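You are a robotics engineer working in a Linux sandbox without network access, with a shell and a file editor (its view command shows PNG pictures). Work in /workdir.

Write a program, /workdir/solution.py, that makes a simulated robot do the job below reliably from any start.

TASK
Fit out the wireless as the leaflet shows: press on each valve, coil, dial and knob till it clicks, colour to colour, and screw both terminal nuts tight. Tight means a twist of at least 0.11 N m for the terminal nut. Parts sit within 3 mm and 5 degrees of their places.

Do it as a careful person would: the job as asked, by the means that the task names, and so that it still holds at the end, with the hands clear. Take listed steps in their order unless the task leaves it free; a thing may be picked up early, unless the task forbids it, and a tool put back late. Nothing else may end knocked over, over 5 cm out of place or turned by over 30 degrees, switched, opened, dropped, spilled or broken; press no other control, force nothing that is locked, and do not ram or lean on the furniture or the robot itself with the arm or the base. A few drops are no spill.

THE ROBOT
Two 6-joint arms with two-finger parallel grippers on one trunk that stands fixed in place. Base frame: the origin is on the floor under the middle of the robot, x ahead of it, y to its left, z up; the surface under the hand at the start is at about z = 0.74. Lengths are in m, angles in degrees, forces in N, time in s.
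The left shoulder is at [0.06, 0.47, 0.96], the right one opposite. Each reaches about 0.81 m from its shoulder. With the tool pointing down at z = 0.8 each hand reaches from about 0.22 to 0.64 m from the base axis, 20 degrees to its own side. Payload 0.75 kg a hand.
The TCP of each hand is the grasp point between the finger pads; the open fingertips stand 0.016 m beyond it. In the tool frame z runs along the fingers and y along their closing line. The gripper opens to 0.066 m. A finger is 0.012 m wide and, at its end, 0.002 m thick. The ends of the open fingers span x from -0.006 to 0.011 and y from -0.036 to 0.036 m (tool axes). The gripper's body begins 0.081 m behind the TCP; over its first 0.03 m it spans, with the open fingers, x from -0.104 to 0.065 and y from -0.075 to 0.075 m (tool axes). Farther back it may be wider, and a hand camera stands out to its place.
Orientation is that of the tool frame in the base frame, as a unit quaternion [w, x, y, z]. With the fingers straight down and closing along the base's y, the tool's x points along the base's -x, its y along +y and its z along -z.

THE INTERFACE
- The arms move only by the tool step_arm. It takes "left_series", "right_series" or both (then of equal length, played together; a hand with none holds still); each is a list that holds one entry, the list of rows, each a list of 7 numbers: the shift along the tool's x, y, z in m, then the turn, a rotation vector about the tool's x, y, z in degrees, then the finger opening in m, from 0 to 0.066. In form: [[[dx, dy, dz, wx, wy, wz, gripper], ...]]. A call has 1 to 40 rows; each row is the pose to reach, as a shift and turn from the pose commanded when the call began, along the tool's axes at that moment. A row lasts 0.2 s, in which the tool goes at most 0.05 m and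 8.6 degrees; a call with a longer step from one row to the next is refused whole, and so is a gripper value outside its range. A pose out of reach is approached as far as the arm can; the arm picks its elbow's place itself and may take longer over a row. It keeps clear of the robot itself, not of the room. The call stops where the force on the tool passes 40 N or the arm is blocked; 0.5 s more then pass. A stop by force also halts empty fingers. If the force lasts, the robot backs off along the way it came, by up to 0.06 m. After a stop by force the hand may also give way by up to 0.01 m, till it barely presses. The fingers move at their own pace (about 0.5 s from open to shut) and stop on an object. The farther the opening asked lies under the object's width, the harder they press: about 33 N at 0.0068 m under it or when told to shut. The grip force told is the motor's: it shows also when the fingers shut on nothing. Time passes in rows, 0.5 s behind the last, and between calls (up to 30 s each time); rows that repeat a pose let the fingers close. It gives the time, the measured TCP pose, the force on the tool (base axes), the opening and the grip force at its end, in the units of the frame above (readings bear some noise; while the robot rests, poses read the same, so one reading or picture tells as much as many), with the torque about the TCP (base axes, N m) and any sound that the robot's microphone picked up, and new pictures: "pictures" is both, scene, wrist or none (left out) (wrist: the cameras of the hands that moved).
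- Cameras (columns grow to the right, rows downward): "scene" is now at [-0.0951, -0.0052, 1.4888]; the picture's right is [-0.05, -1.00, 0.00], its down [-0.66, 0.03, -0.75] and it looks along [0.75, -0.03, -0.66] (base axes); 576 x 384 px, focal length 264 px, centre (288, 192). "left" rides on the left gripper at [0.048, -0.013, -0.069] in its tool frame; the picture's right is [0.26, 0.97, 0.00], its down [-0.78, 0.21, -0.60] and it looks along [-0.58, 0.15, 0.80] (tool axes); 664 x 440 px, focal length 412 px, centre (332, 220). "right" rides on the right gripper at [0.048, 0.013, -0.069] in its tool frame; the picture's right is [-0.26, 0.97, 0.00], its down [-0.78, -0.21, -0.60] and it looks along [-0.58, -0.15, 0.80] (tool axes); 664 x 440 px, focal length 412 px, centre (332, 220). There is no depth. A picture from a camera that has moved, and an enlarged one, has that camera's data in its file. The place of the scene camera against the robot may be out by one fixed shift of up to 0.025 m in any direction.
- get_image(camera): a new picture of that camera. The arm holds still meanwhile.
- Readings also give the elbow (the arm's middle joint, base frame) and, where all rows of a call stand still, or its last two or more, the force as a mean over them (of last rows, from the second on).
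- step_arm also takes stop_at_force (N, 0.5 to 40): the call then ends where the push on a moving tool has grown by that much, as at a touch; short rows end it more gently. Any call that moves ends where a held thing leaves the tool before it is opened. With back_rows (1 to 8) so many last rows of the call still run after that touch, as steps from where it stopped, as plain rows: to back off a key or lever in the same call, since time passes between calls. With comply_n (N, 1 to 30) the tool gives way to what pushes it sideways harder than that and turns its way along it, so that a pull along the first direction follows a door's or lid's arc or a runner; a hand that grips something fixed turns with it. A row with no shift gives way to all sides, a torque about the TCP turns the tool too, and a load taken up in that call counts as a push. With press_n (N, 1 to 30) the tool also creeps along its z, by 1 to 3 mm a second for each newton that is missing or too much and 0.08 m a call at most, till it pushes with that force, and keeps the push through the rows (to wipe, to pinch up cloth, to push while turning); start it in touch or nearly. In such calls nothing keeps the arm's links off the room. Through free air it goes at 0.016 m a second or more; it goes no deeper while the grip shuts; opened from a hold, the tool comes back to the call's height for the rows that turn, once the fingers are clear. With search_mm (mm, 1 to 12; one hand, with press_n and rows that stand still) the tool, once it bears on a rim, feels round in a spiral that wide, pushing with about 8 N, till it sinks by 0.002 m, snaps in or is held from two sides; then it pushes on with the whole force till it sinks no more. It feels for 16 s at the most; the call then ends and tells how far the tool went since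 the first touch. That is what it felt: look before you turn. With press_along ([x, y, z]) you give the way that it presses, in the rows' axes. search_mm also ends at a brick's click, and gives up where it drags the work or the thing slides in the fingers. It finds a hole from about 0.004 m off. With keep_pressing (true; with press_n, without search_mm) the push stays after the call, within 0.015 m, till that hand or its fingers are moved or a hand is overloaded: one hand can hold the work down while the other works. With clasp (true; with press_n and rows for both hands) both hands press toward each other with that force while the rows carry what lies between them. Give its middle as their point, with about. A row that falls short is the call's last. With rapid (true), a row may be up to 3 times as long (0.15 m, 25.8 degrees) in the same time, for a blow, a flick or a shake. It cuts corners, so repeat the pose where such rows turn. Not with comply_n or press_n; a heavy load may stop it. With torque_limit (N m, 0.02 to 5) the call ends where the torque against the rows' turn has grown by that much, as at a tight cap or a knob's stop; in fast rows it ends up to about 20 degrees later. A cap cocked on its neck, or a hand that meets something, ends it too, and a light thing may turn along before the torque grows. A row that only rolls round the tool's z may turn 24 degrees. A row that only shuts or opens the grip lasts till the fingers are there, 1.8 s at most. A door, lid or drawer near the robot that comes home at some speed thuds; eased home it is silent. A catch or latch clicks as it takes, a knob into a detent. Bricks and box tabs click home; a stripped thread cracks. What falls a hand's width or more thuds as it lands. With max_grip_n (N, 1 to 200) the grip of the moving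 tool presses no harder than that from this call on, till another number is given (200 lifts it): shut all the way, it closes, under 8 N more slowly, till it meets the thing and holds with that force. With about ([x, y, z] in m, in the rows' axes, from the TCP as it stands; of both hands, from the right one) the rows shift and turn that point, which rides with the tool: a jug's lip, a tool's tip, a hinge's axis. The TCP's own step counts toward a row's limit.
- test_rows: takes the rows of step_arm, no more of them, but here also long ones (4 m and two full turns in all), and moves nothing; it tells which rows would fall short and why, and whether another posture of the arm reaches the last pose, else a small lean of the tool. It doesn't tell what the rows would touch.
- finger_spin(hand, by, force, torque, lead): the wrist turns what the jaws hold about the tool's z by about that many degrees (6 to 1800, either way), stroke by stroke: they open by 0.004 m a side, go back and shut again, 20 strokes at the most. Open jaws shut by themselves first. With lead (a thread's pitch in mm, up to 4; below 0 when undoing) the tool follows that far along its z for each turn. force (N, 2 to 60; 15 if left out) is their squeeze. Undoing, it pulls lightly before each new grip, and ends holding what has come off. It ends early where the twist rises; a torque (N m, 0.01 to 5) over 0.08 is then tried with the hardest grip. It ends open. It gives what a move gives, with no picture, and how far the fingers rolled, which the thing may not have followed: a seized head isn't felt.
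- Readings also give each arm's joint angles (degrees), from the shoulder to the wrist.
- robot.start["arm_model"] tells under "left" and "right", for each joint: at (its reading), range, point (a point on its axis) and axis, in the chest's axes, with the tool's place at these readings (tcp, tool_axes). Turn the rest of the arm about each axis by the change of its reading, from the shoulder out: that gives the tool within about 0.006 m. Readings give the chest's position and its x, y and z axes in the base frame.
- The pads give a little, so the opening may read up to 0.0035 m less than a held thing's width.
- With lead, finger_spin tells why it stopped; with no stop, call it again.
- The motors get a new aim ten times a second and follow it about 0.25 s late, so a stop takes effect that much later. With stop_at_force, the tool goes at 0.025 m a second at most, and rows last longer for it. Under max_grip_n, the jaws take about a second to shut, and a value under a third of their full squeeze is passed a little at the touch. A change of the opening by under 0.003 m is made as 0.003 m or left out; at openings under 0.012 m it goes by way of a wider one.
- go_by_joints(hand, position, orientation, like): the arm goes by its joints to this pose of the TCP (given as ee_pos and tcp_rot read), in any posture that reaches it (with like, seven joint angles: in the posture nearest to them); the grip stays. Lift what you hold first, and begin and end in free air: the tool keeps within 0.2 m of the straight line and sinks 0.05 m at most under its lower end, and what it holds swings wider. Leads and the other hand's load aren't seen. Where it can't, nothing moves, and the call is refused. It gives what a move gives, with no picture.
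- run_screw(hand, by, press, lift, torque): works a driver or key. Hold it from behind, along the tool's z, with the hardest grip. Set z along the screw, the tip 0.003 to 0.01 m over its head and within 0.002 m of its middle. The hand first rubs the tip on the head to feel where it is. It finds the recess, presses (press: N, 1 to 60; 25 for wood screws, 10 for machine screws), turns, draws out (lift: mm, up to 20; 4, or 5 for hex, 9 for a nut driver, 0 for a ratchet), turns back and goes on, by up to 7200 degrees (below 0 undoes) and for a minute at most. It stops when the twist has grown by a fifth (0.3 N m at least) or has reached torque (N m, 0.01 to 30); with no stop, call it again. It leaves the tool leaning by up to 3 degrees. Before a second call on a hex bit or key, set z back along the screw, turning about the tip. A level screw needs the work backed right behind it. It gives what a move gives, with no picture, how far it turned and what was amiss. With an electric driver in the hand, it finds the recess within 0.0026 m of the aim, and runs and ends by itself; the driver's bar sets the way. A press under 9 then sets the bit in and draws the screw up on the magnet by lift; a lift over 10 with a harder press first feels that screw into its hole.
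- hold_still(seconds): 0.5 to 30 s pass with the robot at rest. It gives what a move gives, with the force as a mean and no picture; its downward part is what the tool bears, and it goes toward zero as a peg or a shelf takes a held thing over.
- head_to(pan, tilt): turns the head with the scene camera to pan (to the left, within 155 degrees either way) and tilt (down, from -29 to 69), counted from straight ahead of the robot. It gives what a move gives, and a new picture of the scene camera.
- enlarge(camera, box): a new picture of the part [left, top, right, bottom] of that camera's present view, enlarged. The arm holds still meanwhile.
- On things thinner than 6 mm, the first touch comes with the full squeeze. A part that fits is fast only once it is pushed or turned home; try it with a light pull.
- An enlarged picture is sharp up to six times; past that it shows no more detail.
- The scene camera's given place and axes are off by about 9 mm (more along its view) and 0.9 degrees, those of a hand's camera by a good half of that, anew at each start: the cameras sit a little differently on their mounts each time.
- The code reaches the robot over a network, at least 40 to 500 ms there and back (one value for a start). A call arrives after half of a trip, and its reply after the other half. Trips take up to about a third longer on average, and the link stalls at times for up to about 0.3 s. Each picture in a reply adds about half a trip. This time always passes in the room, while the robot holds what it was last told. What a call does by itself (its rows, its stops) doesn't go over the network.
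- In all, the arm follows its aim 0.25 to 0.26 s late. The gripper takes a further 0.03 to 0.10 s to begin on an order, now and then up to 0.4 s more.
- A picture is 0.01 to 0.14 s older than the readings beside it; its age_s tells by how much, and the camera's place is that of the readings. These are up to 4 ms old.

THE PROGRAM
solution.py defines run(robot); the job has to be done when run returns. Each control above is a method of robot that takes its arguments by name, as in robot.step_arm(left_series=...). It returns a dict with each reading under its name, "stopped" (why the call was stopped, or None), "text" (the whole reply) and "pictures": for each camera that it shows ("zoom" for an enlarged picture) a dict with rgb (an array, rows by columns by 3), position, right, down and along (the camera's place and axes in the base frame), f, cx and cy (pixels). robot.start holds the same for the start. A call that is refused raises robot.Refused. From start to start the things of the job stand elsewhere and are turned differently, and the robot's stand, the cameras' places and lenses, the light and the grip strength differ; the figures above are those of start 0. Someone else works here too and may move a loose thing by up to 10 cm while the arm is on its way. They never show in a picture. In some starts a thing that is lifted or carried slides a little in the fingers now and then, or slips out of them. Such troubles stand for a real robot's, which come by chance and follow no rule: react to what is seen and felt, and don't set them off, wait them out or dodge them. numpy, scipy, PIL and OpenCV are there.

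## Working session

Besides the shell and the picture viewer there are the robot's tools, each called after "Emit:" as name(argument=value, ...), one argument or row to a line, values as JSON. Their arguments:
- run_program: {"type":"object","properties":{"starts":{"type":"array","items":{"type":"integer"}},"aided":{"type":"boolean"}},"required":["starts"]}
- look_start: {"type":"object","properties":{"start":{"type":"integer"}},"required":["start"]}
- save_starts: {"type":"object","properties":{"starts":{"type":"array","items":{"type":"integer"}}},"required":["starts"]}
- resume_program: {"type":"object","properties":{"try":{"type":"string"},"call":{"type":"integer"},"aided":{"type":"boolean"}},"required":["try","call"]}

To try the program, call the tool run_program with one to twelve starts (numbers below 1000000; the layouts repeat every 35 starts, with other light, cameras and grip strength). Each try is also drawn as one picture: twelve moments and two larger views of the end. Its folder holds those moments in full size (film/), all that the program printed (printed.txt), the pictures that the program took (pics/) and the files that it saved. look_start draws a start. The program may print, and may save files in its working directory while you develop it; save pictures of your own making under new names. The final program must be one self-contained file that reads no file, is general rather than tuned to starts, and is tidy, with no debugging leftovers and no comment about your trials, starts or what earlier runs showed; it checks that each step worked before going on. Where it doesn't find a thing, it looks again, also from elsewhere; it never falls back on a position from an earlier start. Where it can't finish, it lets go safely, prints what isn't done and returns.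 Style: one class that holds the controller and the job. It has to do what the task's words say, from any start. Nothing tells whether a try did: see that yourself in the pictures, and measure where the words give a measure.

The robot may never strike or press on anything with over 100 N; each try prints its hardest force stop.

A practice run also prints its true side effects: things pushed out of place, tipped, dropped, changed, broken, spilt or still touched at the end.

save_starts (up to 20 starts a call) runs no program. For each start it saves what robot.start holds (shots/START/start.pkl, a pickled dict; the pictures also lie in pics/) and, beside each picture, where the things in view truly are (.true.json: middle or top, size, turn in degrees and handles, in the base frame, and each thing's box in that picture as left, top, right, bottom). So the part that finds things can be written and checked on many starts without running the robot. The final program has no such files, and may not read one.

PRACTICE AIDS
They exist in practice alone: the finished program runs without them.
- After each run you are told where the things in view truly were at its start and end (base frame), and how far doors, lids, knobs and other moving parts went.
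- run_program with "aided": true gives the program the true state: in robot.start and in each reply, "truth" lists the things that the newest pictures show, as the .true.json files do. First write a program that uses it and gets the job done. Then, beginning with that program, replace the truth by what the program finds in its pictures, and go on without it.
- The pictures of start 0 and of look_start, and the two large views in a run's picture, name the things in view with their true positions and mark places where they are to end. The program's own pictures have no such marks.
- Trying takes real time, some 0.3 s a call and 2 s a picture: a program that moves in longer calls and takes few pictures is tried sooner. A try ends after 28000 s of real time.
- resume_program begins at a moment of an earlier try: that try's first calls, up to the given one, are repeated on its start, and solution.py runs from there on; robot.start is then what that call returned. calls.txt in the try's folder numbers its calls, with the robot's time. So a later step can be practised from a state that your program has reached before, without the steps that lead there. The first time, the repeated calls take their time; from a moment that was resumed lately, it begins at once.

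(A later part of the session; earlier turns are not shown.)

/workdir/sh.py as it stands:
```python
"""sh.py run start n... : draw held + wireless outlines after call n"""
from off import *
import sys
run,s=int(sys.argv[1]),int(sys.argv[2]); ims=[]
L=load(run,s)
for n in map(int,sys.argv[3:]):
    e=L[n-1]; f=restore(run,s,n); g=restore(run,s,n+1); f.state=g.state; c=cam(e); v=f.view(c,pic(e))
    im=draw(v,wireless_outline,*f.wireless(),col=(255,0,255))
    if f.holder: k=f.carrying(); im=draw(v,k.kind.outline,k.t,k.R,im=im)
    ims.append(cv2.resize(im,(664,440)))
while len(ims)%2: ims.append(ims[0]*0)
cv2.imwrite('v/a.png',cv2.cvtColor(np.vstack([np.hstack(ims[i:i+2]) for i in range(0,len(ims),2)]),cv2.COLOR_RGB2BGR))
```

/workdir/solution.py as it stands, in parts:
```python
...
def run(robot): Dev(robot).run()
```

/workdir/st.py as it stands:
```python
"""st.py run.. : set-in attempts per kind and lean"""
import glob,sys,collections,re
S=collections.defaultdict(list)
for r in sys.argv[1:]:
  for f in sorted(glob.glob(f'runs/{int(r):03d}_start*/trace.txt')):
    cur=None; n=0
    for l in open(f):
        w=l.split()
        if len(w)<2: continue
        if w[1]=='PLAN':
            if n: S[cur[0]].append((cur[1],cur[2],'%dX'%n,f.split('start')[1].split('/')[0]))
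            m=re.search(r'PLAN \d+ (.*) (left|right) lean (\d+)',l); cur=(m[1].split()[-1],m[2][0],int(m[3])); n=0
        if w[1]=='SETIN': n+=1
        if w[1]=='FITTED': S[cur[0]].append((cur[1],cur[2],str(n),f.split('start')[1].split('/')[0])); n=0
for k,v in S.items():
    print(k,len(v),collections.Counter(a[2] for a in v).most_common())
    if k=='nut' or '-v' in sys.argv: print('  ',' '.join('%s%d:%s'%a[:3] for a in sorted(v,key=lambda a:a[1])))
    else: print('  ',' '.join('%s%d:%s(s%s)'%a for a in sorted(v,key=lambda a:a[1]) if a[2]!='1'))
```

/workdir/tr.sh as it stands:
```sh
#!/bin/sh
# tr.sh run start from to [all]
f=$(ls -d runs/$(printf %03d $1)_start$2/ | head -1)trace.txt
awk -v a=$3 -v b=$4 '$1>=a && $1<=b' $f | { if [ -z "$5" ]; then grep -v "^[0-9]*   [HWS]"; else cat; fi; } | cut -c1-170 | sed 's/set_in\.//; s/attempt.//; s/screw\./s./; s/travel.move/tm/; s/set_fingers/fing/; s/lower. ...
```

Emit:
run_program(
  starts=[68,48,51,64,50,63,44,46,52,53,54,55],
  aided=true,
)

```text
start 68: the program ran to its end; ended at 1294 s after 819 calls; force stops 1, the hardest at 48 N; side effects: none; picture: runs/033_start68/film.png
truly, at the start (base frame, m): valve wireless middle [0.592, -0.042, 0.776], turned -73.0 degrees; red valve middle [0.586, -0.417, 0.784], turned -128.0 degrees; yellow valve middle [0.627, -0.312, 0.784], turned -83.0 degrees; green valve middle [0.542, -0.283, 0.784], turned -96.0 degrees; blue valve middle [0.718, -0.299, 0.784], turned -89.0 degrees; orange coil middle [0.672, 0.226, 0.777], turned -73.0 degrees; purple coil middle [0.673, 0.33, 0.77], turned -112.0 degrees; large brown dial middle [0.533, 0.238, 0.752], turned -101.0 degrees; large brown dial middle [0.454, 0.332, 0.752], turned -64.0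 degrees; small cream knob middle [0.447, -0.29, 0.749], turned -110.0 degrees; small cream knob middle [0.567, -0.339, 0.749], turned -88.0 degrees; small cream knob middle [0.436, -0.384, 0.749], turned -99.0 degrees; small cream knob middle [0.398, 0.16, 0.749], turned -82.0 degrees; terminal nut middle [0.352, 0.219, 0.748], turned -78.0 degrees; terminal nut middle [0.338, 0.304, 0.748], turned -57.0 degrees
truly, at the end (base frame, m): valve wireless middle [0.59, -0.043, 0.776], turned -74.0 degrees; red valve middle [0.64, 0.008, 0.84], turned -95.0 degrees; yellow valve middle [0.656, -0.048, 0.84], turned -104.0 degrees; green valve middle [0.672, -0.104, 0.84], turned -88.0 degrees; blue valve middle [0.689, -0.159, 0.84], turned -60.0 degrees; orange coil middle [0.608, 0.116, 0.833], turned -74.0 degrees; purple coil middle [0.623, 0.066, 0.826], turned -77.0 degrees; large brown dial middle [0.532, -0.013, 0.809], turned -120.0 degrees; large brown dial middle [0.508, 0.066, 0.809], turned -74.0 degrees; small cream knob middle [0.606, -0.062, 0.806], turned -107.0 degrees; small cream knob middle [0.639, -0.174, 0.806], turned -94.0 degrees; small cream knob middle [0.622, -0.118, 0.806], turned -78.0 degrees; small cream knob middle [0.59, -0.007, 0.806], turned -72.0 degrees; terminal nut middle [0.57, -0.19, 0.808], turned 180.0 degrees; terminal nut middle [0.549, -0.118, 0.808], turned -118.0 degrees
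160 MISHAP RuntimeError the wireless is not where it was
Mishap: the wireless is not where it was.
412 STOP ['press', 'push', 'send'] stopped in row 4 (right hand): the force on the tool passed its limit at 48 N (the readings are from after the stop); the commanded pose is now the measured one
433 MISHAP RuntimeError the knob is no longer where it was
Mishap: the knob is no longer where it was.
486 MISHAP RuntimeError the dial is no longer where it was
Mishap: the dial is no longer where it was.
The wireless is fitted out.
819 END fitted 14 tight 2 t 1294.1

start 48: the program ran to its end; ended at 1144 s after 745 calls; force stops 0; side effects: none; picture: runs/033_start48/film.png
truly, at the start (base frame, m): valve wireless middle [0.588, -0.033, 0.776], turned -101.0 degrees; red valve middle [0.555, -0.374, 0.784], turned -78.0 degrees; yellow valve middle [0.74, -0.283, 0.784], turned -89.0 degrees; green valve middle [0.585, -0.271, 0.784], turned -64.0 degrees; blue valve middle [0.669, -0.268, 0.784], turned -103.0 degrees; orange coil middle [0.691, 0.241, 0.777], turned -60.0 degrees; purple coil middle [0.675, 0.338, 0.77], turned -73.0 degrees; large brown dial middle [0.568, 0.235, 0.752], turned -79.0 degrees; large brown dial middle [0.464, 0.301, 0.752], turned -117.0 degrees; small cream knob middle [0.5, -0.279, 0.749], turned -78.0 degrees; small cream knob middle [0.389, -0.309, 0.749], turned -71.0 degrees; small cream knob middle [0.36, -0.392, 0.749], turned -69.0 degrees; small cream knob middle [0.451, 0.217, 0.749], turned -118.0 degrees; terminal nut middle [0.331, 0.221, 0.748], turned -85.0 degrees; terminal nut middle [0.356, 0.302, 0.748], turned -118.0 degrees
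truly, at the end (base frame, m): valve wireless middle [0.585, -0.036, 0.776], turned -100.0 degrees; red valve middle [0.652, -0.013, 0.84], turned -53.0 degrees; yellow valve middle [0.642, -0.07, 0.84], turned -61.0 degrees; green valve middle [0.631, -0.127, 0.84], turned -58.0 degrees; blue valve middle [0.621, -0.184, 0.84], turned -117.0 degrees; orange coil middle [0.673, 0.098, 0.833], turned -100.0 degrees; purple coil middle [0.663, 0.047, 0.826], turned -102.0 degrees; large brown dial middle [0.561, 0.098, 0.809], turned -90.0 degrees; large brown dial middle [0.546, 0.017, 0.809], turned -138.0 degrees; small cream knob middle [0.591, -0.06, 0.806], turned -67.0 degrees; small cream knob middle [0.58, -0.118, 0.806], turned -35.0 degrees; small cream knob middle [0.57, -0.175, 0.806], turned -55.0 degrees; small cream knob middle [0.601, -0.003, 0.806], turned -115.0 degrees; terminal nut middle [0.515, -0.084, 0.808], turned -63.0 degrees; terminal nut middle [0.502, -0.158, 0.808], turned -163.0 degrees
336 MISHAP RuntimeError the knob is no longer where it was
Mishap: the knob is no longer where it was.
The wireless is fitted out.
745 END fitted 14 tight 2 t 1143.6

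start 51: the program ran to its end; ended at 1229 s after 733 calls; force stops 0; side effects: none; picture: runs/033_start51/film.png
truly, at the start (base frame, m): valve wireless middle [0.564, -0.005, 0.776], turned -84.0 degrees; red valve middle [0.576, -0.348, 0.784], turned -67.0 degrees; yellow valve middle [0.642, -0.265, 0.784], turned -83.0 degrees; green valve middle [0.572, -0.262, 0.784], turned -107.0 degrees; blue valve middle [0.682, -0.417, 0.784], turned -76.0 degrees; orange coil middle [0.689, 0.242, 0.777], turned -70.0 degrees; purple coil middle [0.645, 0.305, 0.77], turned -105.0 degrees; large brown dial middle [0.559, 0.251, 0.752], turned -96.0 degrees; large brown dial middle [0.569, 0.336, 0.752], turned -92.0 degrees; small cream knob middle [0.479, -0.267, 0.749], turned -70.0 degrees; small cream knob middle [0.348, -0.304, 0.749], turned -128.0 degrees; small cream knob middle [0.469, -0.335, 0.749], turned -65.0 degrees; small cream knob middle [0.476, 0.214, 0.749], turned -89.0 degrees; terminal nut middle [0.4, 0.245, 0.748], turned -110.0 degrees; terminal nut middle [0.45, 0.276, 0.748], turned -113.0 degrees
truly, at the end (base frame, m): valve wireless middle [0.564, -0.006, 0.776], turned -84.0 degrees; red valve middle [0.622, 0.035, 0.84], turned -37.0 degrees; yellow valve middle [0.628, -0.022, 0.84], turned -125.0 degrees; green valve middle [0.634, -0.08, 0.84], turned -85.0 degrees; blue valve middle [0.64, -0.138, 0.84], turned -42.0 degrees; orange coil middle [0.61, 0.148, 0.833], turned -84.0 degrees; purple coil middle [0.615, 0.096, 0.826], turned -84.0 degrees; large brown dial middle [0.511, 0.034, 0.809], turned -117.0 degrees; large brown dial middle [0.503, 0.117, 0.809], turned -112.0 degrees;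 small cream knob middle [0.582, -0.085, 0.806], turned -84.0 degrees; small cream knob middle [0.588, -0.143, 0.806], turned -125.0 degrees; small cream knob middle [0.576, -0.028, 0.806], turned -64.0 degrees; small cream knob middle [0.57, 0.03, 0.806], turned -97.0 degrees; terminal nut middle [0.51, -0.072, 0.808], turned 108.0 degrees; terminal nut middle [0.518, -0.146, 0.808], turned -70.0 degrees
The wireless is fitted out.
733 END fitted 14 tight 2 t 1228.4

start 64: the program ran to its end; ended at 1300 s after 701 calls; force stops 0; side effects: none; picture: runs/033_start64/film.png
truly, at the start (base frame, m): valve wireless middle [0.548, -0.011, 0.776], turned -100.0 degrees; red valve middle [0.588, -0.418, 0.784], turned -63.0 degrees; yellow valve middle [0.634, -0.296, 0.784], turned -97.0 degrees; green valve middle [0.571, -0.294, 0.784], turned -104.0 degrees; blue valve middle [0.764, -0.378, 0.784], turned -102.0 degrees; orange coil middle [0.687, 0.234, 0.777], turned -120.0 degrees; purple coil middle [0.705, 0.298, 0.77], turned -61.0 degrees; large brown dial middle [0.528, 0.252, 0.752], turned -92.0 degrees; large brown dial middle [0.54, 0.329, 0.752], turned -84.0 degrees; small cream knob middle [0.506, -0.252, 0.749], turned -62.0 degrees; small cream knob middle [0.484, -0.334, 0.749], turned -101.0 degrees; small cream knob middle [0.461, -0.394, 0.749], turned -72.0 degrees; small cream knob middle [0.362, 0.11, 0.749], turned -108.0 degrees; terminal nut middle [0.38, 0.206, 0.748], turned -100.0 degrees; terminal nut middle [0.47, 0.322, 0.748], turned -120.0 degrees
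truly, at the end (base frame, m): valve wireless middle [0.548, -0.011, 0.776], turned -100.0 degrees; red valve middle [0.615, 0.013, 0.84], turned -29.0 degrees; yellow valve middle [0.605, -0.044, 0.84], turned -57.0 degrees; green valve middle [0.594, -0.101, 0.84], turned -88.0 degrees; blue valve middle [0.584, -0.158, 0.84], turned -78.0 degrees; orange coil middle [0.635, 0.124, 0.833], turned -100.0 degrees; purple coil middle [0.625, 0.073, 0.826], turned -99.0 degrees; large brown dial middle [0.523, 0.124, 0.809], turned -105.0 degrees; large brown dial middle [0.508, 0.042, 0.809], turned -113.0 degrees; small cream knob middle [0.553, -0.035, 0.806], turned -46.0 degrees; small cream knob middle [0.533, -0.149, 0.806], turned -94.0 degrees; small cream knob middle [0.543, -0.092, 0.806], turned -44.0 degrees; small cream knob middle [0.564, 0.022, 0.806], turned -23.0 degrees; terminal nut middle [0.465, -0.133, 0.808], turned -140.0 degrees; terminal nut middle [0.478, -0.059, 0.808], turned -164.0 degrees
230 MISHAP RuntimeError the knob is no longer where it was
Mishap: the knob is no longer where it was.
The wireless is fitted out.
701 END fitted 14 tight 2 t 1300.2

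start 50: the program ran to its end; ended at 1190 s after 702 calls; force stops 0; side effects: none; picture: runs/033_start50/film.png
truly, at the start (base frame, m): valve wireless middle [0.59, -0.023, 0.776], turned -74.0 degrees; red valve middle [0.553, -0.36, 0.784], turned -118.0 degrees; yellow valve middle [0.71, -0.287, 0.784], turned -111.0 degrees; green valve middle [0.581, -0.267, 0.784], turned -108.0 degrees; blue valve middle [0.762, -0.367, 0.784], turned -75.0 degrees; orange coil middle [0.657, 0.253, 0.777], turned -91.0 degrees; purple coil middle [0.662, 0.354, 0.77], turned -83.0 degrees; large brown dial middle [0.56, 0.233, 0.752], turned -81.0 degrees; large brown dial middle [0.54, 0.345, 0.752], turned -97.0 degrees; small cream knob middle [0.371, -0.223, 0.749], turned -79.0 degrees; small cream knob middle [0.427, -0.29, 0.749], turned -106.0 degrees; small cream knob middle [0.486, -0.415, 0.749], turned -74.0 degrees; small cream knob middle [0.402, 0.214, 0.749], turned -86.0 degrees; terminal nut middle [0.331, 0.235, 0.748], turned -102.0 degrees; terminal nut middle [0.481, 0.268, 0.748], turned -70.0 degrees
truly, at the end (base frame, m): valve wireless middle [0.588, -0.024, 0.776], turned -75.0 degrees; red valve middle [0.639, 0.026, 0.84], turned -86.0 degrees; yellow valve middle [0.654, -0.03, 0.84], turned -120.0 degrees; green valve middle [0.669, -0.086, 0.84], turned -110.0 degrees; blue valve middle [0.684, -0.142, 0.84], turned -46.0 degrees; orange coil middle [0.61, 0.135, 0.833], turned -74.0 degrees; purple coil middle [0.623, 0.085, 0.826], turned -74.0 degrees; large brown dial middle [0.509, 0.087, 0.809], turned -96.0 degrees; large brown dial middle [0.53, 0.007, 0.809], turned -122.0 degrees; small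 cream knob middle [0.619, -0.1, 0.806], turned -84.0 degrees; small cream knob middle [0.604, -0.044, 0.806], turned -101.0 degrees; small cream knob middle [0.634, -0.156, 0.806], turned -48.0 degrees; small cream knob middle [0.589, 0.012, 0.806], turned -81.0 degrees; terminal nut middle [0.565, -0.17, 0.808], turned -170.0 degrees; terminal nut middle [0.546, -0.098, 0.808], turned -94.0 degrees
The wireless is fitted out.
702 END fitted 14 tight 2 t 1189.9

start 63: the program ran to its end; ended at 1247 s after 739 calls; force stops 1, the hardest at 40 N; side effects: none; picture: runs/033_start63/film.png
truly, at the start (base frame, m): valve wireless middle [0.576, -0.005, 0.776], turned -95.0 degrees; red valve middle [0.546, -0.344, 0.784], turned -73.0 degrees; yellow valve middle [0.651, -0.257, 0.784], turned -83.0 degrees; green valve middle [0.582, -0.259, 0.784], turned -99.0 degrees; blue valve middle [0.754, -0.324, 0.784], turned -63.0 degrees; orange coil middle [0.675, 0.227, 0.777], turned -56.0 degrees; purple coil middle [0.704, 0.297, 0.77], turned -130.0 degrees; large brown dial middle [0.549, 0.247, 0.752], turned -101.0 degrees; large brown dial middle [0.55, 0.367, 0.752], turned -52.0 degrees; small cream knob middle [0.462, -0.289, 0.749], turned -89.0 degrees; small cream knob middle [0.381, -0.223, 0.749], turned -69.0 degrees; small cream knob middle [0.419, -0.422, 0.749], turned -109.0 degrees; small cream knob middle [0.468, 0.251, 0.749], turned -92.0 degrees; terminal nut middle [0.378, 0.173, 0.748], turned -89.0 degrees; terminal nut middle [0.391, 0.231, 0.748], turned -103.0 degrees
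truly, at the end (base frame, m): valve wireless middle [0.574, -0.006, 0.776], turned -95.0 degrees; red valve middle [0.639, 0.023, 0.84], turned -46.0 degrees; yellow valve middle [0.633, -0.035, 0.84], turned -53.0 degrees; green valve middle [0.628, -0.092, 0.84], turned -87.0 degrees; blue valve middle [0.623, -0.15, 0.84], turned -46.0 degrees; orange coil middle [0.649, 0.136, 0.833], turned -96.0 degrees; purple coil middle [0.644, 0.084, 0.826], turned -96.0 degrees; large brown dial middle [0.537, 0.125, 0.809], turned -113.0 degrees; large brown dial middle [0.53, 0.043, 0.809], turned -81.0 degrees; small cream knob middle [0.582, -0.03, 0.806], turned -63.0 degrees; small cream knob middle [0.576, -0.088, 0.806], turned -61.0 degrees; small cream knob middle [0.571, -0.146, 0.806], turned -84.0 degrees; small cream knob middle [0.587, 0.028, 0.806], turned -104.0 degrees; terminal nut middle [0.502, -0.135, 0.808], turned -118.0 degrees; terminal nut middle [0.509, -0.061, 0.808], turned 64.0 degrees
307 STOP ['press', 'push', 'send'] stopped in row 3 (right hand): the force on the tool passed its limit at 40 N (the readings are from after the stop); the commanded pose is now the measured one
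The wireless is fitted out.
739 END fitted 14 tight 2 t 1246.6

start 44: the program ran to its end; ended at 1088 s after 735 calls; force stops 0; side effects: none; picture: runs/033_start44/film.png
truly, at the start (base frame, m): valve wireless middle [0.559, -0.027, 0.776], turned -110.0 degrees; red valve middle [0.581, -0.404, 0.784], turned -61.0 degrees; yellow valve middle [0.693, -0.293, 0.784], turned -105.0 degrees; green valve middle [0.573, -0.321, 0.784], turned -57.0 degrees; blue valve middle [0.699, -0.411, 0.784], turned -110.0 degrees; orange coil middle [0.716, 0.224, 0.777], turned -80.0 degrees; purple coil middle [0.62, 0.243, 0.77], turned -113.0 degrees; large brown dial middle [0.543, 0.226, 0.752], turned -84.0 degrees; large brown dial middle [0.615, 0.362, 0.752], turned -96.0 degrees; small cream knob middle [0.41, -0.287, 0.749], turned -80.0 degrees; small cream knob middle [0.504, -0.313, 0.749], turned -85.0 degrees; small cream knob middle [0.391, -0.352, 0.749], turned -113.0 degrees; small cream knob middle [0.361, 0.155, 0.749], turned -99.0 degrees; terminal nut middle [0.382, 0.216, 0.748], turned -107.0 degrees; terminal nut middle [0.491, 0.318, 0.748], turned -99.0 degrees
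truly, at the end (base frame, m): valve wireless middle [0.559, -0.027, 0.776], turned -110.0 degrees; red valve middle [0.629, -0.016, 0.84], turned -30.0 degrees; yellow valve middle [0.609, -0.07, 0.84], turned -66.0 degrees; green valve middle [0.589, -0.125, 0.84], turned -40.0 degrees; blue valve middle [0.569, -0.179, 0.84], turned -87.0 degrees; orange coil middle [0.668, 0.09, 0.833], turned -111.0 degrees; purple coil middle [0.65, 0.041, 0.826], turned -109.0 degrees; large brown dial middle [0.558, 0.109, 0.809], turned -68.0 degrees; large brown dial middle [0.529, 0.031, 0.809], turned -131.0 degrees; small cream knob middle [0.54, -0.107, 0.806], turned -81.0 degrees; small cream knob middle [0.56, -0.052, 0.806], turned -74.0 degrees; small cream knob middle [0.52, -0.161, 0.806], turned -117.0 degrees; small cream knob middle [0.58, 0.002, 0.806], turned -101.0 degrees; terminal nut middle [0.482, -0.063, 0.808], turned -167.0 degrees; terminal nut middle [0.456, -0.133, 0.808], turned -150.0 degrees
The wireless is fitted out.
735 END fitted 14 tight 2 t 1088.0

start 46: the program ran to its end; ended at 1109 s after 705 calls; force stops 0; side effects: none; picture: runs/033_start46/film.png
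truly, at the start (base frame, m): valve wireless middle [0.563, -0.036, 0.776], turned -105.0 degrees; red valve middle [0.57, -0.412, 0.784], turned -99.0 degrees; yellow valve middle [0.728, -0.286, 0.784], turned -87.0 degrees; green valve middle [0.549, -0.294, 0.784], turned -96.0 degrees; blue valve middle [0.756, -0.355, 0.784], turned -73.0 degrees; orange coil middle [0.636, 0.236, 0.777], turned -86.0 degrees; purple coil middle [0.728, 0.291, 0.77], turned -90.0 degrees; large brown dial middle [0.554, 0.239, 0.752], turned -98.0 degrees; large brown dial middle [0.61, 0.358, 0.752], turned -102.0 degrees; small cream knob middle [0.462, -0.277, 0.749], turned -110.0 degrees; small cream knob middle [0.395, -0.27, 0.749], turned -99.0 degrees; small cream knob middle [0.492, -0.326, 0.749], turned -114.0 degrees; small cream knob middle [0.489, 0.253, 0.749], turned -107.0 degrees; terminal nut middle [0.41, 0.279, 0.748], turned -112.0 degrees; terminal nut middle [0.342, 0.211, 0.748], turned -128.0 degrees
truly, at the end (base frame, m): valve wireless middle [0.562, -0.038, 0.776], turned -105.0 degrees; red valve middle [0.631, -0.02, 0.84], turned -68.0 degrees; yellow valve middle [0.616, -0.076, 0.84], turned -69.0 degrees; green valve middle [0.601, -0.132, 0.84], turned -86.0 degrees; blue valve middle [0.585, -0.188, 0.84], turned -56.0 degrees; orange coil middle [0.66, 0.089, 0.833], turned -104.0 degrees; purple coil middle [0.647, 0.039, 0.826], turned -106.0 degrees; large brown dial middle [0.549, 0.098, 0.809], turned -109.0 degrees; large brown dial middle [0.527, 0.018, 0.809], turned -133.0 degrees; small cream knob middle [0.55, -0.118, 0.806], turned -100.0 degrees; small cream knob middle [0.566, -0.062, 0.806], turned -92.0 degrees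; small cream knob middle [0.535, -0.174, 0.806], turned -110.0 degrees; small cream knob middle [0.581, -0.006, 0.806], turned -121.0 degrees; terminal nut middle [0.488, -0.08, 0.808], turned -50.0 degrees; terminal nut middle [0.469, -0.152, 0.808], turned -157.0 degrees
The wireless is fitted out.
705 END fitted 14 tight 2 t 1109.4

start 52: the program ran to its end; ended at 1134 s after 765 calls; force stops 0; side effects: none; picture: runs/033_start52/film.png
truly, at the start (base frame, m): valve wireless middle [0.548, -0.018, 0.776], turned -83.0 degrees; red valve middle [0.563, -0.398, 0.784], turned -99.0 degrees; yellow valve middle [0.686, -0.266, 0.784], turned -78.0 degrees; green valve middle [0.547, -0.29, 0.784], turned -113.0 degrees; blue valve middle [0.743, -0.336, 0.784], turned -77.0 degrees; orange coil middle [0.696, 0.228, 0.777], turned -127.0 degrees; purple coil middle [0.631, 0.293, 0.77], turned -76.0 degrees; large brown dial middle [0.604, 0.222, 0.752], turned -102.0 degrees; large brown dial middle [0.554, 0.342, 0.752], turned -60.0 degrees; small cream knob middle [0.372, -0.254, 0.749], turned -122.0 degrees; small cream knob middle [0.357, -0.386, 0.749], turned -51.0 degrees; small cream knob middle [0.334, 0.095, 0.749], turned -99.0 degrees; terminal nut middle [0.43, 0.283, 0.748], turned -56.0 degrees; terminal nut middle [0.345, 0.215, 0.748], turned -76.0 degrees
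truly, at the end (base frame, m): valve wireless middle [0.547, -0.019, 0.776], turned -83.0 degrees; red valve middle [0.604, 0.023, 0.84], turned -64.0 degrees; yellow valve middle [0.611, -0.035, 0.84], turned -29.0 degrees; green valve middle [0.618, -0.092, 0.84], turned -89.0 degrees; blue valve middle [0.625, -0.15, 0.84], turned -46.0 degrees; orange coil middle [0.591, 0.135, 0.833], turned -83.0 degrees; purple coil middle [0.597, 0.083, 0.826], turned -84.0 degrees; large brown dial middle [0.484, 0.102, 0.809], turned -67.0 degrees; large brown dial middle [0.494, 0.02, 0.809], turned -90.0 degrees; small cream knob middle [0.573, -0.156, 0.806], turned -39.0 degrees; small cream knob middle [0.56, -0.041, 0.806], turned -135.0 degrees; small cream knob middle [0.566, -0.098, 0.806], turned 29.0 degrees; small cream knob middle [0.553, 0.017, 0.806], turned -68.0 degrees; terminal nut middle [0.494, -0.086, 0.808], turned -82.0 degrees; terminal nut middle [0.503, -0.16, 0.808], turned -117.0 degrees
246 MISHAP RuntimeError the wireless is not where it was
Mishap: the wireless is not where it was.
The wireless is fitted out.
765 END fitted 14 tight 2 t 1133.5

start 53: the program ran to its end; ended at 1194 s after 826 calls; force stops 0; side effects: none; picture: runs/033_start53/film.png
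truly, at the start (base frame, m): valve wireless middle [0.585, -0.009, 0.776], turned -84.0 degrees; red valve middle [0.545, -0.396, 0.784], turned -66.0 degrees; yellow valve middle [0.681, -0.311, 0.784], turned -108.0 degrees; green valve middle [0.563, -0.32, 0.784], turned -52.0 degrees; blue valve middle [0.624, -0.425, 0.784], turned -77.0 degrees; orange coil middle [0.644, 0.248, 0.777], turned -64.0 degrees; purple coil middle [0.65, 0.316, 0.77], turned -126.0 degrees; large brown dial middle [0.551, 0.23, 0.752], turned -98.0 degrees; large brown dial middle [0.516, 0.33, 0.752], turned -106.0 degrees; small cream knob middle [0.574, -0.252, 0.749], turned -119.0 degrees; small cream knob middle [0.465, -0.248, 0.749], turned -93.0 degrees; small cream knob middle [0.456, -0.346, 0.749], turned -67.0 degrees; small cream knob middle [0.427, 0.199, 0.749], turned -112.0 degrees; terminal nut middle [0.334, 0.145, 0.748], turned -123.0 degrees; terminal nut middle [0.434, 0.36, 0.748], turned -121.0 degrees
truly, at the end (base frame, m): valve wireless middle [0.585, -0.01, 0.776], turned -83.0 degrees; red valve middle [0.642, 0.032, 0.84], turned -31.0 degrees; yellow valve middle [0.649, -0.026, 0.84], turned -106.0 degrees; green valve middle [0.655, -0.083, 0.84], turned -36.0 degrees; blue valve middle [0.662, -0.141, 0.84], turned -59.0 degrees; orange coil middle [0.629, 0.144, 0.833], turned -84.0 degrees; purple coil middle [0.635, 0.093, 0.826], turned -84.0 degrees; large brown dial middle [0.532, 0.029, 0.809], turned -115.0 degrees; large brown dial middle [0.522, 0.112, 0.809], turned -127.0 degrees; small cream knob middle [0.61, -0.147, 0.806], turned -21.0 degrees; small cream knob middle [0.597, -0.031, 0.806], turned -102.0 degrees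; small cream knob middle [0.604, -0.089, 0.806], turned -56.0 degrees; small cream knob middle [0.591, 0.026, 0.806], turned -115.0 degrees; terminal nut middle [0.54, -0.151, 0.808], turned -179.0 degrees; terminal nut middle [0.532, -0.076, 0.808], turned 64.0 degrees
The wireless is fitted out.
826 END fitted 14 tight 2 t 1193.9

start 54: the program ran to its end; ended at 1185 s after 723 calls; force stops 0; side effects: none; picture: runs/033_start54/film.png
truly, at the start (base frame, m): valve wireless middle [0.57, -0.036, 0.776], turned -74.0 degrees; red valve middle [0.569, -0.346, 0.784], turned -117.0 degrees; yellow valve middle [0.657, -0.307, 0.784], turned -96.0 degrees; green valve middle [0.574, -0.281, 0.784], turned -89.0 degrees; blue valve middle [0.765, -0.34, 0.784], turned -103.0 degrees; orange coil middle [0.661, 0.242, 0.777], turned -73.0 degrees; purple coil middle [0.726, 0.33, 0.77], turned -96.0 degrees; large brown dial middle [0.559, 0.222, 0.752], turned -68.0 degrees; large brown dial middle [0.598, 0.341, 0.752], turned -92.0 degrees; small cream knob middle [0.433, -0.3, 0.749], turned -73.0 degrees; small cream knob middle [0.489, -0.278, 0.749], turned -76.0 degrees; small cream knob middle [0.629, -0.432, 0.749], turned -101.0 degrees; small cream knob middle [0.468, 0.214, 0.749], turned -84.0 degrees; terminal nut middle [0.369, 0.176, 0.748], turned -123.0 degrees; terminal nut middle [0.46, 0.334, 0.748], turned -76.0 degrees
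truly, at the end (base frame, m): valve wireless middle [0.57, -0.037, 0.776], turned -74.0 degrees; red valve middle [0.569, -0.346, 0.784], turned -117.0 degrees; yellow valve middle [0.657, -0.307, 0.784], turned -96.0 degrees; green valve middle [0.574, -0.281, 0.784], turned -89.0 degrees; blue valve middle [0.765, -0.34, 0.784], turned -103.0 degrees; orange coil middle [0.701, 0.252, 0.767], turned -74.0 degrees; purple coil middle [0.603, 0.072, 0.826], turned -76.0 degrees; large brown dial middle [0.511, -0.007, 0.809], turned -88.0 degrees; large brown dial middle [0.488, 0.072, 0.809], turned -121.0 degrees; small cream knob middle [0.602, -0.113, 0.806], turned -75.0 degrees; small cream knob middle [0.586, -0.057, 0.806], turned -71.0 degrees; small cream knob middle [0.618, -0.168, 0.806], turned -98.0 degrees; small cream knob middle [0.57, -0.001, 0.806], turned -87.0 degrees; terminal nut middle [0.549, -0.184, 0.808], turned -159.0 degrees; terminal nut middle [0.529, -0.112, 0.808], turned -35.0 degrees
523 MISHAP RuntimeError the orange coil and its place are not both to be seen
Mishap: the orange coil and its place are not both to be seen.
561 missing ['orange coil']
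561 MISHAP RuntimeError no orange coil is to be seen
Mishap: no orange coil is to be seen.
588 missing ['orange coil']
588 MISHAP RuntimeError no orange coil is to be seen
Mishap: no orange coil is to be seen.
615 missing ['orange coil']
615 MISHAP RuntimeError no orange coil is to be seen
Mishap: no orange coil is to be seen.
642 missing ['orange coil']
642 MISHAP RuntimeError no orange coil is to be seen
Mishap: no orange coil is to be seen.
669 missing ['orange coil']
669 MISHAP RuntimeError no orange coil is to be seen
Mishap: no orange coil is to be seen.
696 missing ['orange coil']
696 MISHAP RuntimeError no orange coil is to be seen
Mishap: no orange coil is to be seen.
723 missing ['orange coil']
723 MISHAP RuntimeError no orange coil is to be seen
Mishap: no orange coil is to be seen.
Not done: orange coil not fitted; red valve not fitted; yellow valve not fitted; green valve not fitted; blue valve not fitted.
723 END fitted 9 tight 2 t 1185.3

start 55: the program ran to its end; ended at 1052 s after 661 calls; force stops 1, the hardest at 40 N; side effects: none; picture: runs/033_start55/film.png
truly, at the start (base frame, m): valve wireless middle [0.575, -0.033, 0.776], turned -94.0 degrees; red valve middle [0.574, -0.36, 0.784], turned -81.0 degrees; yellow valve middle [0.654, -0.271, 0.784], turned -93.0 degrees; green valve middle [0.573, -0.285, 0.784], turned -108.0 degrees; blue valve middle [0.701, -0.397, 0.784], turned -109.0 degrees; orange coil middle [0.635, 0.244, 0.777], turned -70.0 degrees; purple coil middle [0.74, 0.277, 0.77], turned -104.0 degrees; large brown dial middle [0.525, 0.211, 0.752], turned -99.0 degrees; large brown dial middle [0.586, 0.33, 0.752], turned -68.0 degrees; small cream knob middle [0.424, -0.3, 0.749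], turned -94.0 degrees; small cream knob middle [0.5, -0.315, 0.749], turned -66.0 degrees; small cream knob middle [0.424, -0.392, 0.749], turned -76.0 degrees; small cream knob middle [0.38, 0.128, 0.749], turned -58.0 degrees; terminal nut middle [0.4, 0.251, 0.748], turned -118.0 degrees; terminal nut middle [0.47, 0.333, 0.748], turned -118.0 degrees
truly, at the end (base frame, m): valve wireless middle [0.574, -0.034, 0.776], turned -94.0 degrees; red valve middle [0.574, -0.36, 0.784], turned -81.0 degrees; yellow valve middle [0.654, -0.271, 0.784], turned -93.0 degrees; green valve middle [0.573, -0.285, 0.784], turned -108.0 degrees; blue valve middle [0.701, -0.397, 0.784], turned -109.0 degrees; orange coil middle [0.672, 0.193, 0.75], turned 56.0 degrees; purple coil middle [0.74, 0.277, 0.77], turned -104.0 degrees; large brown dial middle [0.536, 0.097, 0.809], turned -108.0 degrees; large brown dial middle [0.53, 0.014, 0.809], turned -96.0 degrees; small cream knob middle [0.583, -0.058, 0.806], turned -71.0 degrees; small cream knob middle [0.578, -0.116, 0.806], turned -42.0 degrees; small cream knob middle [0.574, -0.173, 0.806], turned -56.0 degrees; small cream knob middle [0.587, 0.0, 0.806], turned -52.0 degrees; terminal nut middle [0.504, -0.164, 0.808], turned -163.0 degrees; terminal nut middle [0.51, -0.089, 0.808], turned -151.0 degrees
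270 STOP ['press', 'push', 'send'] stopped in row 4 (left hand): the force on the tool passed its limit at 40 N (the readings are from after the stop); the commanded pose is now the measured one
469 STOP ['travel', 'move', 'send'] stopped in row 5 (left hand): the held thing left the tool; the commanded pose is now the measured one
469 MISHAP RuntimeError the orange coil has slipped out
Mishap: the orange coil has slipped out.
499 missing ['orange coil']
499 MISHAP RuntimeError no orange coil is to be seen
Mishap: no orange coil is to be seen.
526 missing ['orange coil']
526 MISHAP RuntimeError no orange coil is to be seen
Mishap: no orange coil is to be seen.
553 missing ['orange coil']
553 MISHAP RuntimeError no orange coil is to be seen
Mishap: no orange coil is to be seen.
580 missing ['orange coil']
580 MISHAP RuntimeError no orange coil is to be seen
Mishap: no orange coil is to be seen.
607 missing ['orange coil']
607 MISHAP RuntimeError no orange coil is to be seen
Mishap: no orange coil is to be seen.
634 missing ['orange coil']
634 MISHAP RuntimeError no orange coil is to be seen
Mishap: no orange coil is to be seen.
661 missing ['orange coil']
661 MISHAP RuntimeError no orange coil is to be seen
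Mishap: no orange coil is to be seen.
Not done: purple coil not fitted; orange coil not fitted; red valve not fitted; yellow valve not fitted; green valve not fitted; blue valve not fitted.
661 END fitted 8 tight 2 t 1051.5
```

```bash
cd /workdir; python st.py 33; ./tr.sh 33 54 500 536 all; ./tr.sh 33 55 455 473 all
```

```text
nut 24 [('1', 14), ('2', 7), ('3', 3)]
   r6:3 r12:2 r12:1 r12:1 r12:1 r15:1 r18:1 r21:2 r39:1 l42:1 l42:1 l45:1 l48:2 l48:2 l48:1 l48:3 l48:2 l51:1 l51:2 l51:3 l51:1 r51:1 l51:1 r51:2
knob 48 [('1', 48)]
   
dial 24 [('1', 18), ('2', 5), ('3', 1)]
   l15:2(s64) l18:2(s53) l24:2(s64) l27:2(s52) l30:3(s44) l39:2(s48)
coil 21 [('1', 20), ('2', 1)]
   l48:2(s46)
valve 40 [('1', 24), ('2', 11), ('3', 3), ('4', 1), ('6', 1)]
   r30:2(s44) r30:2(s44) r30:2(s46) r39:2(s63) r42:2(s48) r45:2(s52) r45:3(s52) r45:3(s63) r48:6(s53) r51:4(s53) r51:3(s68) r60:2(s63) r66:2(s44) r66:2(s48) r72:2(s50) r72:2(s51)
500 r finish.watch.park.tm 15 F [10.7 2.1 1.4] Tz -0.03 w 0.0655 
501 r finish.watch.tm 16 F [-15.1 -11. -0.7] Tz -0.1 w 0.0655 
502 l finish.move 10 F [-1.2 2.2 2.7] Tz 0.0 w 0.0191 off [-1.5 -0.6 23.7] tilt 0.4 
503 l finish.ln 4 F [0.4 -1.7 2.8] Tz 0.24 w 0.0191 off [1.2 3. 18.7] tilt 0.6 
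504 W left NONE
504 H left NONE
505 W right 0.84/109 [-0.3 0.2 0.1] [0.1 0.1 -0. ]
505 H right 0.62/71 [0.1 0.8 0.2] [1.1 0.3 -0.4]
506 W scene 0.79/217 [-0.3 0. 0.3] [0. 0. 0.]
506 H scene NONE
506 LOOK [1.3 3.6 18.8] tilt 1.2 true [1.2 2.6 18. ] tilt 1
507 l finish.ln 4 F [-12.8 14. 0.5] Tz -0.22 w 0.0191 off [0.6 0. 15.8] tilt 1.4 
508 l finish.ln 4 F [-4.1 4.4 2.6] Tz 0.27 w 0.0191 off [0.4 -0.7 11.2] tilt 1.4 
509 l finish.ln 3 F [-10.5 9.8 2.1] Tz 0.26 w 0.0191 off [0. -0. 5.1] tilt 1.7 
510 W left NONE
510 H left NONE
511 W right 0.83/95 [0.2 -0.1 0. ] [-0. -0. 0.]
511 H right NONE
512 W scene 0.80/203 [-0. -0. -0.] [-0. -0. -0.1]
512 H scene 0.62/38 [-12.4 -3.9 -12. ] [-1.3 1.8 -4.7]
512 LOOK [-19. -4. -13.2] tilt 5.0 true [0.2 -1.4 4. ] tilt 2
512 SETIN orange_coil sight False
513 l finish.move 14 F [-11.5 12.3 1.3] Tz -0.19 w 0.0191 off [-1.9 0.8 22.1] tilt 0.5 
514 l finish.ln 3 F [-14.9 15.1 -1.7] Tz -0.25 w 0.0191 off [-0.1 -0.8 21.1] tilt 0.8 
515 W left NONE
515 H left NONE
516 W right 0.83/103 [0. 0.1 -0.3] [0. -0. -0.]
516 H right NONE
517 W scene 0.81/216 [0.1 0. -0.1] [0. -0.1 -0. ]
517 H scene NONE
518 W left NONE
518 H left NONE
519 W right 0.83/104 [0. -0. 0.1] [-0. 0. 0.]
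519 H right NONE
520 W scene 0.81/216 [-0. 0. -0.1] [0. -0. -0.]
520 H scene NONE
521 W left NONE
521 H left NONE
522 W right 0.83/104 [0.2 0.1 -0.1] [0. -0. 0.]
522 H right NONE
523 W scene 0.81/218 [0. 0.1 -0.1] [0. -0. -0.]
523 H scene NONE
523 MISHAP RuntimeError the orange coil and its place are not both to be seen
523 PREPARE again
524 l prepare.withdraw.move 5 F [-15. 17.2 -3.6] Tz -0.21 w 0.0191 
525 r prepare.withdraw.move 5 F [2.1 1.8 -7.4] Tz -0.13 w 0.0655 
526 r prepare.withdraw.park.tm 16 F [9.4 1.7 1.3] Tz -0.03 w 0.0655 
527 l prepare.withdraw.set_down.tm 12 F [-2.4 0.8 3.4] Tz 0.25 w 0.0191 
528 H left NONE
529 l prepare.withdraw.set_down.move 3 F [-1.4 0.2 3.5] Tz 0.29 w 0.0191 
530 l prepare.withdraw.set_down.nudge 3 F [-14.2 10. 2.5] Tz -0.28 w 0.0191 
531 l prepare.withdraw.set_down.nudge 3 F [-9.1 6.1 4.5] Tz 0.29 w 0.0191 
532 l prepare.withdraw.set_down.let_go.ease 3 F [-0.4 0. -1.3] Tz -0.09 w 0.0191 
533 l prepare.withdraw.set_down.let_go.fing 3 F [-1.3 1.2 -0.3] Tz -0.22 w 0.0281 
534 l prepare.withdraw.set_down.park.tm 15 F [9.5 -1.7 1. ] Tz -0.04 w 0.0281 
535 W scene 0.79/480 [-1.8 -0.2 1.9] [-0. 0.3 0.1]
455 r park_both.park.tm 13 F [0.8 0.3 -6.4] Tz -0.03 w 0.0659 
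456 l park_both.park.tm 16 F [8.6 -2.7 1.2] Tz -0.02 w 0.041 
456 PLAN 9 orange coil left lean 48 cost 6 [639.6 239. 739.4] [651. 104.4 796. ]
457 l finish.take.inspect.tm 12 F [-14. 9.3 -0.4] Tz -0.06 w 0.0659 
459 l finish.take.tm 9 F [1.8 -2.8 2.8] Tz 0.22 w 0.0347 
460 S5 orange coil NONE
460 GONE? False
461 l finish.take.move 6 F [-11.3 6. 5.5] Tz 0.3 w 0.0347 
462 S3 orange coil 0.52 [1.5 1.1 1. ]
463 l finish.take.nudge 3 F [-11.5 5.8 5.2] Tz 0.28 w 0.0347 
464 S3 orange coil 0.48 [-0.6 -0.4 0.2]
465 l finish.take.nudge 4 F [-10.7 5.9 5.3] Tz 0.24 w 0.0347 
466 l finish.take.close_on.fing 3 F [-6.8 4.8 4.2] Tz 0.16 w 0.0191 
467 l finish.take.move 4 F [11.6 -6.5 -8.6] Tz -0.28 w 0.0191 
468 H left NONE
469 l finish.tm 9 F [15.1 -8.9 -3.2] Tz -0.22 w 0.0 
469 STOP ['travel', 'move', 'send'] stopped in row 5 (left hand): the held thing left the tool; the commanded pose is now the measured one
469 MISHAP RuntimeError the orange coil has slipped out
469 PREPARE again
470 l prepare.withdraw.fing 3 F [14.5 -9.2 -5.4] Tz -0.07 w 0.0121 
471 l prepare.withdraw.move 6 F [3.5 -2.2 -5.3] Tz -0.24 w 0.0121 
472 l prepare.withdraw.park.tm 12 F [9.3 -1.6 0.4] Tz -0.02 w 0.0121 
473 W scene 0.76/470 [-1.4 -1.5 -0.3] [0.1 -0.1 0.2]
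```

```bash
cd /workdir; cat > le.py <<'EOF'
"""le.py run.. : estimate error at the look before touching down, and at the one after"""
import glob,sys,collections,re,numpy as np
np.set_printoptions(precision=1,suppress=True,linewidth=200)
v=lambda s:np.array(s.split(),float)
for r in sys.argv[1:]:
  if r.startswith('-'): continue
  S=collections.defaultdict(list)
  for f in sorted(glob.glob(f'runs/{int(r):03d}_start*/trace.txt')):
    looks=[]; first=True
    for l in open(f):
        m=re.search(r'LOOK \[(.*?)\] tilt (\S+) true \[(.*?)\] tilt (\S+)',l)
        if m: looks.append((v(m[1]),v(m[3]),float(m[2]),float(m[4])))
        if ' PLAN ' in l: first=True
        m=re.search(r'(\d+) SETIN (\S+) (\S+) (\S+)',l)
        if m and len(looks)>1:
            a,b=looks[-2:]; k=m[2].split('_')[-1]
            if first: S[k].append(np.r_[a[0]-a[1],b[0]-b[1]])
            if '-'+k in sys.argv and m[4]=='False': print(f.split('start')[1].split('/')[0],m[1],m[2],m[3],'before err',a[0]-a[1],'after est',b[0],'true',b[1],'tilt',b[2],b[3])
            first=False
  for k,e in S.items(): e=np.array(e); print(r,k,len(e),'mean',e.mean(0),'sd',e.std(0))
EOF
python le.py 29 30 33; python le.py 33 -valve -nut -dial | grep -v mean
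```

```text
29 nut 12 mean [-0.7  0.5  1.1 -0.5  0.2  1.7] sd [0.7 0.7 0.4 0.9 1.  1.8]
29 knob 25 mean [0.1 0.2 0.8 0.1 0.1 1. ] sd [0.4 0.4 0.5 0.6 0.5 0.7]
29 dial 12 mean [ 0.  -0.3  0.6  0.  -0.1  1.5] sd [0.9 0.6 0.6 1.  0.7 1.7]
29 coil 12 mean [ 0.2  0.8 -0.2  0.5  0.9  0.1] sd [0.9 0.9 0.5 1.  1.3 0.8]
29 valve 24 mean [-0.1  0.1  0.6  0.4 -0.8  1.1] sd [1.2 1.  0.9 2.8 1.3 1.4]
30 nut 17 mean [-0.3 -0.   1.  -0.4  0.3  1.1] sd [0.7 0.7 0.5 0.6 0.6 0.5]
30 knob 31 mean [-0.3  0.2  0.7 -0.1  0.2  0.7] sd [0.6 0.5 0.4 0.6 0.4 0.4]
30 dial 12 mean [-0.1  0.3  0.9 -0.2  0.4  1.3] sd [0.8 0.5 0.4 0.9 0.8 1. ]
30 coil 12 mean [ 0.8  1.5 -0.3  0.5  0.8 -0.4] sd [0.9 1.3 0.8 0.9 1.5 1. ]
30 valve 24 mean [-0.5  0.1  0.6  0.4 -0.3  1.1] sd [1.1 0.8 0.7 2.5 0.9 0.8]
33 nut 24 mean [-0.3  0.2  0.6 -0.7 -0.2  0.8] sd [0.6 0.5 0.6 1.4 1.  1.4]
33 knob 48 mean [ 0.2  0.1  0.7 -0.   0.1  0.8] sd [0.6 0.5 0.4 0.6 0.6 0.4]
33 dial 24 mean [-0.4  0.1  0.8 -0.6  0.2  1.5] sd [0.8 0.6 0.6 0.9 0.6 1.1]
33 coil 22 mean [-0.   0.9  0.   0.   0.7  0.1] sd [0.6 0.7 0.6 0.7 0.7 0.4]
33 valve 40 mean [ 0.  -0.2  0.5  0.6 -0.3  0.7] sd [1.  0.8 0.5 1.9 1.  1. ]
44 157 terminal_nut sight before err [0.  0.6 0.5] after est [-0.4 -0.3 16.4] true [-0.4 -0.7 16. ] tilt 1.6 2.0
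44 399 dial sight before err [-0.2  1.3  1.6] after est [ 1.2 -0.8 14.6] true [ 1.7 -1.7 13. ] tilt 1.9 3.0
44 568 red_valve sight before err [ 0.9 -0.5 -0.5] after est [-1.1  2.6  9.7] true [-0.2  1.3  9. ] tilt 1.6 1.0
44 661 green_valve sight before err [0.6 0.9 0.3] after est [ 1.1 -0.2  9.9] true [1.4 0.3 9. ] tilt 1.8 1.0
44 712 blue_valve sight before err [-0.1  0.6 -0.1] after est [ 0.6  1.3 10.1] true [1.3 1.8 9. ] tilt 2.0 2.0
46 54 terminal_nut sight before err [-0.3  0.8  1.1] after est [ 2.9 -2.8 17.3] true [ 2.5 -2.6 17. ] tilt 0.1 1.0
46 169 terminal_nut sight before err [ 0.4 -1.   0. ] after est [ 0.4  0.8 16.9] true [-0.1  1.9 16. ] tilt 0.6 1.0
46 641 green_valve sight before err [0.2 0.1 0.1] after est [ 4.9 -0.3  3.6] true [0.1 0.3 4. ] tilt 5.7 0.0
48 436 dial sight before err [-1.2 -0.4  1.4] after est [-0.  -0.6 12.8] true [ 1.5 -0.7 10. ] tilt 2.1 3.0
48 598 red_valve sight before err [-0.4  0.3 -0.5] after est [ 2.5 -0.2  9.7] true [ 1.9  0.3 10. ] tilt 0.3 0.0
48 686 green_valve sight before err [ 0.3 -0.2  0. ] after est [ 3.9 -0.3  4. ] true [ 0.  -0.5  3. ] tilt 1.8 1.0
50 57 terminal_nut sight before err [-0.1  0.3  1. ] after est [ 2.2 -2.2 17.5] true [ 2.1 -1.8 16. ] tilt 0.6 3.0
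50 604 yellow_valve sight before err [-0.3  0.7  0.2] after est [ 5.9 -2.5  4. ] true [1.2 0.2 6. ] tilt 0.8 0.0
51 56 terminal_nut sight before err [-0.7  0.2  1.2] after est [ 2.8 -1.5 17.3] true [ 3.4 -2.1 17. ] tilt 0.7 0.0
51 68 terminal_nut sight before err [-1.4  0.5  0. ] after est [ 2.7 -3.5 17.1] true [ 3.4 -4.1 17. ] tilt 0.7 0.0
51 595 red_valve sight before err [ 1.9 -1.8  0.1] after est [ 1.6  0.5 10.1] true [-0.   1.7  8. ] tilt 1.0 3.0
52 183 terminal_nut sight before err [ 0.3 -0.1  0.8] after est [-6.5 -3.2 16.8] true [ 0.1  0.3 10. ] tilt 6.3 0.0
52 194 terminal_nut sight before err [0.1 1.  1.1] after est [ 1.7  0.3 17.5] true [ 2.1 -0.7 17. ] tilt 2.1 1.0
52 447 dial sight before err [ 1.2  0.2 -0.3] after est [ 0.3 -3.3 14.3] true [ 0.1 -2.8 15. ] tilt 0.6 0.0
52 644 yellow_valve sight before err [-1.1  1.   0.8] after est [ 0.3  0.2 10.8] true [2.7 0.3 9. ] tilt 3.3 3.0
52 732 blue_valve sight before err [0.3 1.  1.1] after est [ 4.9 -0.7  2.9] true [-0.5 -1.6  4. ] tilt 4.0 0.0
52 747 blue_valve sight before err [-2.   1.   2.6] after est [ 1.3  0.6 11.4] true [4.5 0.4 9. ] tilt 5.0 5.0
53 57 terminal_nut sight before err [-0.8  0.5  0.7] after est [ 0.8 -2.6 17.4] true [ 1.4 -3.1 17. ] tilt 0.2 1.0
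53 68 terminal_nut sight before err [-0.6  1.   0.9] after est [ 1.2 -4.9 17.1] true [ 2.4 -5.1 17. ] tilt 0.1 1.0
53 472 dial sight before err [1.  0.6 0.6] after est [-0.4 -2.9 15.5] true [-0.9 -3.3 15. ] tilt 0.3 0.0
53 677 green_valve sight before err [-1.9 -0.8  0.4] after est [3.5 0.4 5. ] true [1.9 1.1 5. ] tilt 2.8 0.0
53 691 green_valve sight before err [-3.8 -2.5  2.1] after est [5.  0.4 2.9] true [3.9 3.1 2. ] tilt 1.5 5.0
53 701 green_valve feel before err [-4.4 -1.4  2.4] after est [ 7.  -0.4  0.6] true [ 5.9  4.1 -2. ] tilt 7.6 9.0
53 751 blue_valve sight before err [-1.7 -0.9  0.3] after est [1.1 0.1 9.7] true [3.8 1.8 9. ] tilt 1.6 2.0
53 765 blue_valve sight before err [-2.4 -2.   1.1] after est [ 4.6 -0.7  3.6] true [2.8 2.8 3. ] tilt 3.2 3.0
53 776 blue_valve feel before err [-5.9 -1.5  2.9] after est [ 7.4 -1.1  0.2] true [ 7.8  3.8 -2. ] tilt 5.2 10.0
53 789 blue_valve sight before err [-3.6  0.3  1.1] after est [ 0.9  0.  10.1] true [5.8 0.8 8. ] tilt 3.8 4.0
53 799 blue_valve feel before err [-2.9 -1.   1.1] after est [ 2.7  8.8 -7.8] true [3.8 1.8 0. ] tilt 4.3 3.0
63 168 terminal_nut sight before err [-0.7  0.2  0.6] after est [ 0.6  0.4 16. ] true [ 2.5  1.3 13. ] tilt 9.6 8.0
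63 604 yellow_valve sight before err [-0.2  0.4  1.1] after est [ 1.1  0.5 10.9] true [ 0.2  0.3 10. ] tilt 1.0 1.0
63 656 green_valve sight before err [ 0.8 -0.2  1. ] after est [ 0.3  1.  10.2] true [1.3 2.1 9. ] tilt 2.2 2.0
63 670 green_valve sight before err [ 0.5 -0.9  1.1] after est [0.9 0.5 9.8] true [1.3 2.1 9. ] tilt 3.0 3.0
63 715 blue_valve sight before err [0.  1.2 0.8] after est [-0.3  1.6  9.7] true [ 0.4 -0.1  9. ] tilt 0.4 0.0
64 152 terminal_nut sight before err [-0.9  1.4  0.2] after est [-1.1  0.5 16.1] true [ 0.5 -1.5 15. ] tilt 8.1 5.0
64 402 dial sight before err [ 0.  -0.4  0.6] after est [-0.  -0.8 12.5] true [ 1.5 -0.7  8. ] tilt 5.2 6.0
64 450 dial sight before err [-0.2 -0.8  0.8] after est [-0.5 -0.1 12.9] true [ 1.   0.6 11. ] tilt 1.3 2.0
68 80 terminal_nut sight before err [-0.1 -0.7  0.8] after est [ 0.5 -0.1 16.7] true [ 0.8  0.9 16. ] tilt 2.3 2.0
68 750 green_valve sight before err [-1.2 -0.4  0.4] after est [ 1.9  0.6 10.8] true [ 3.1  0.8 11. ] tilt 0.5 0.0
68 763 green_valve sight before err [-1.9 -1.1  0.4] after est [ 4.  -0.6  3.9] true [2.1 0.8 3. ] tilt 2.2 1.0
```

```bash
cd /workdir; ./tr.sh 33 46 638 641 all; ./tr.sh 33 52 180 183 all; python sh.py 33 46 639 640 641; cp v/a.png v/b.png; python sh.py 33 52 182 183; python -c "
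import cv2,numpy as np
cv2.imwrite('v/a.png',np.vstack([cv2.imread('v/b.png'),cv2.imread('v/a.png')]))"
```

```text
638 r finish.ln 3 F [2.2 0.8 4.9] Tz 0.0 w 0.0367 off [-0.4 0.5 4.4] tilt 0.5 
639 W right 0.85/27 [0.3 0.8 -0. ] [0.1 -0. -0.1]
639 H right 0.76/72 [1.1 0.3 -0.7] [0.2 -0.8 -0. ]
640 W left 0.81/101 [0.2 -0.2 0.2] [-0. -0. -0.]
640 H left NONE
641 W scene 0.82/169 [0.1 -0.2 0.1] [0. -0. 0.1]
641 H scene 0.80/65 [6.5 -2.2 -3.8] [-1.8 -3.3 -0.2]
641 LOOK [4.9 -0.3 3.6] tilt 5.7 true [0.1 0.3 4. ] tilt 0
641 SETIN green_valve sight False
180 r finish.ln 4 F [-8.9 -5.2 3.4] Tz -0.02 w 0.0249 off [0.4 -0.4 14.2] tilt 0.7 
181 r finish.ln 3 F [-11.1 -7.5 2.7] Tz -0.04 w 0.0249 off [0.2 -0.1 10.1] tilt 0.9 
182 W right 0.76/130 [0. -0.3 -0.6] [-0.2 -0.1 0.1]
182 H right 0.56/96 [-2. -0.7 2.9] [0.2 0.4 0. ]
183 W left 0.75/88 [0.4 -0.3 0.1] [-0. -0. 0.]
183 H left NONE
183 LOOK [-6.5 -3.2 16.8] tilt 6.3 true [0.1 0.3 10. ] tilt 0
183 SETIN terminal_nut sight False
```

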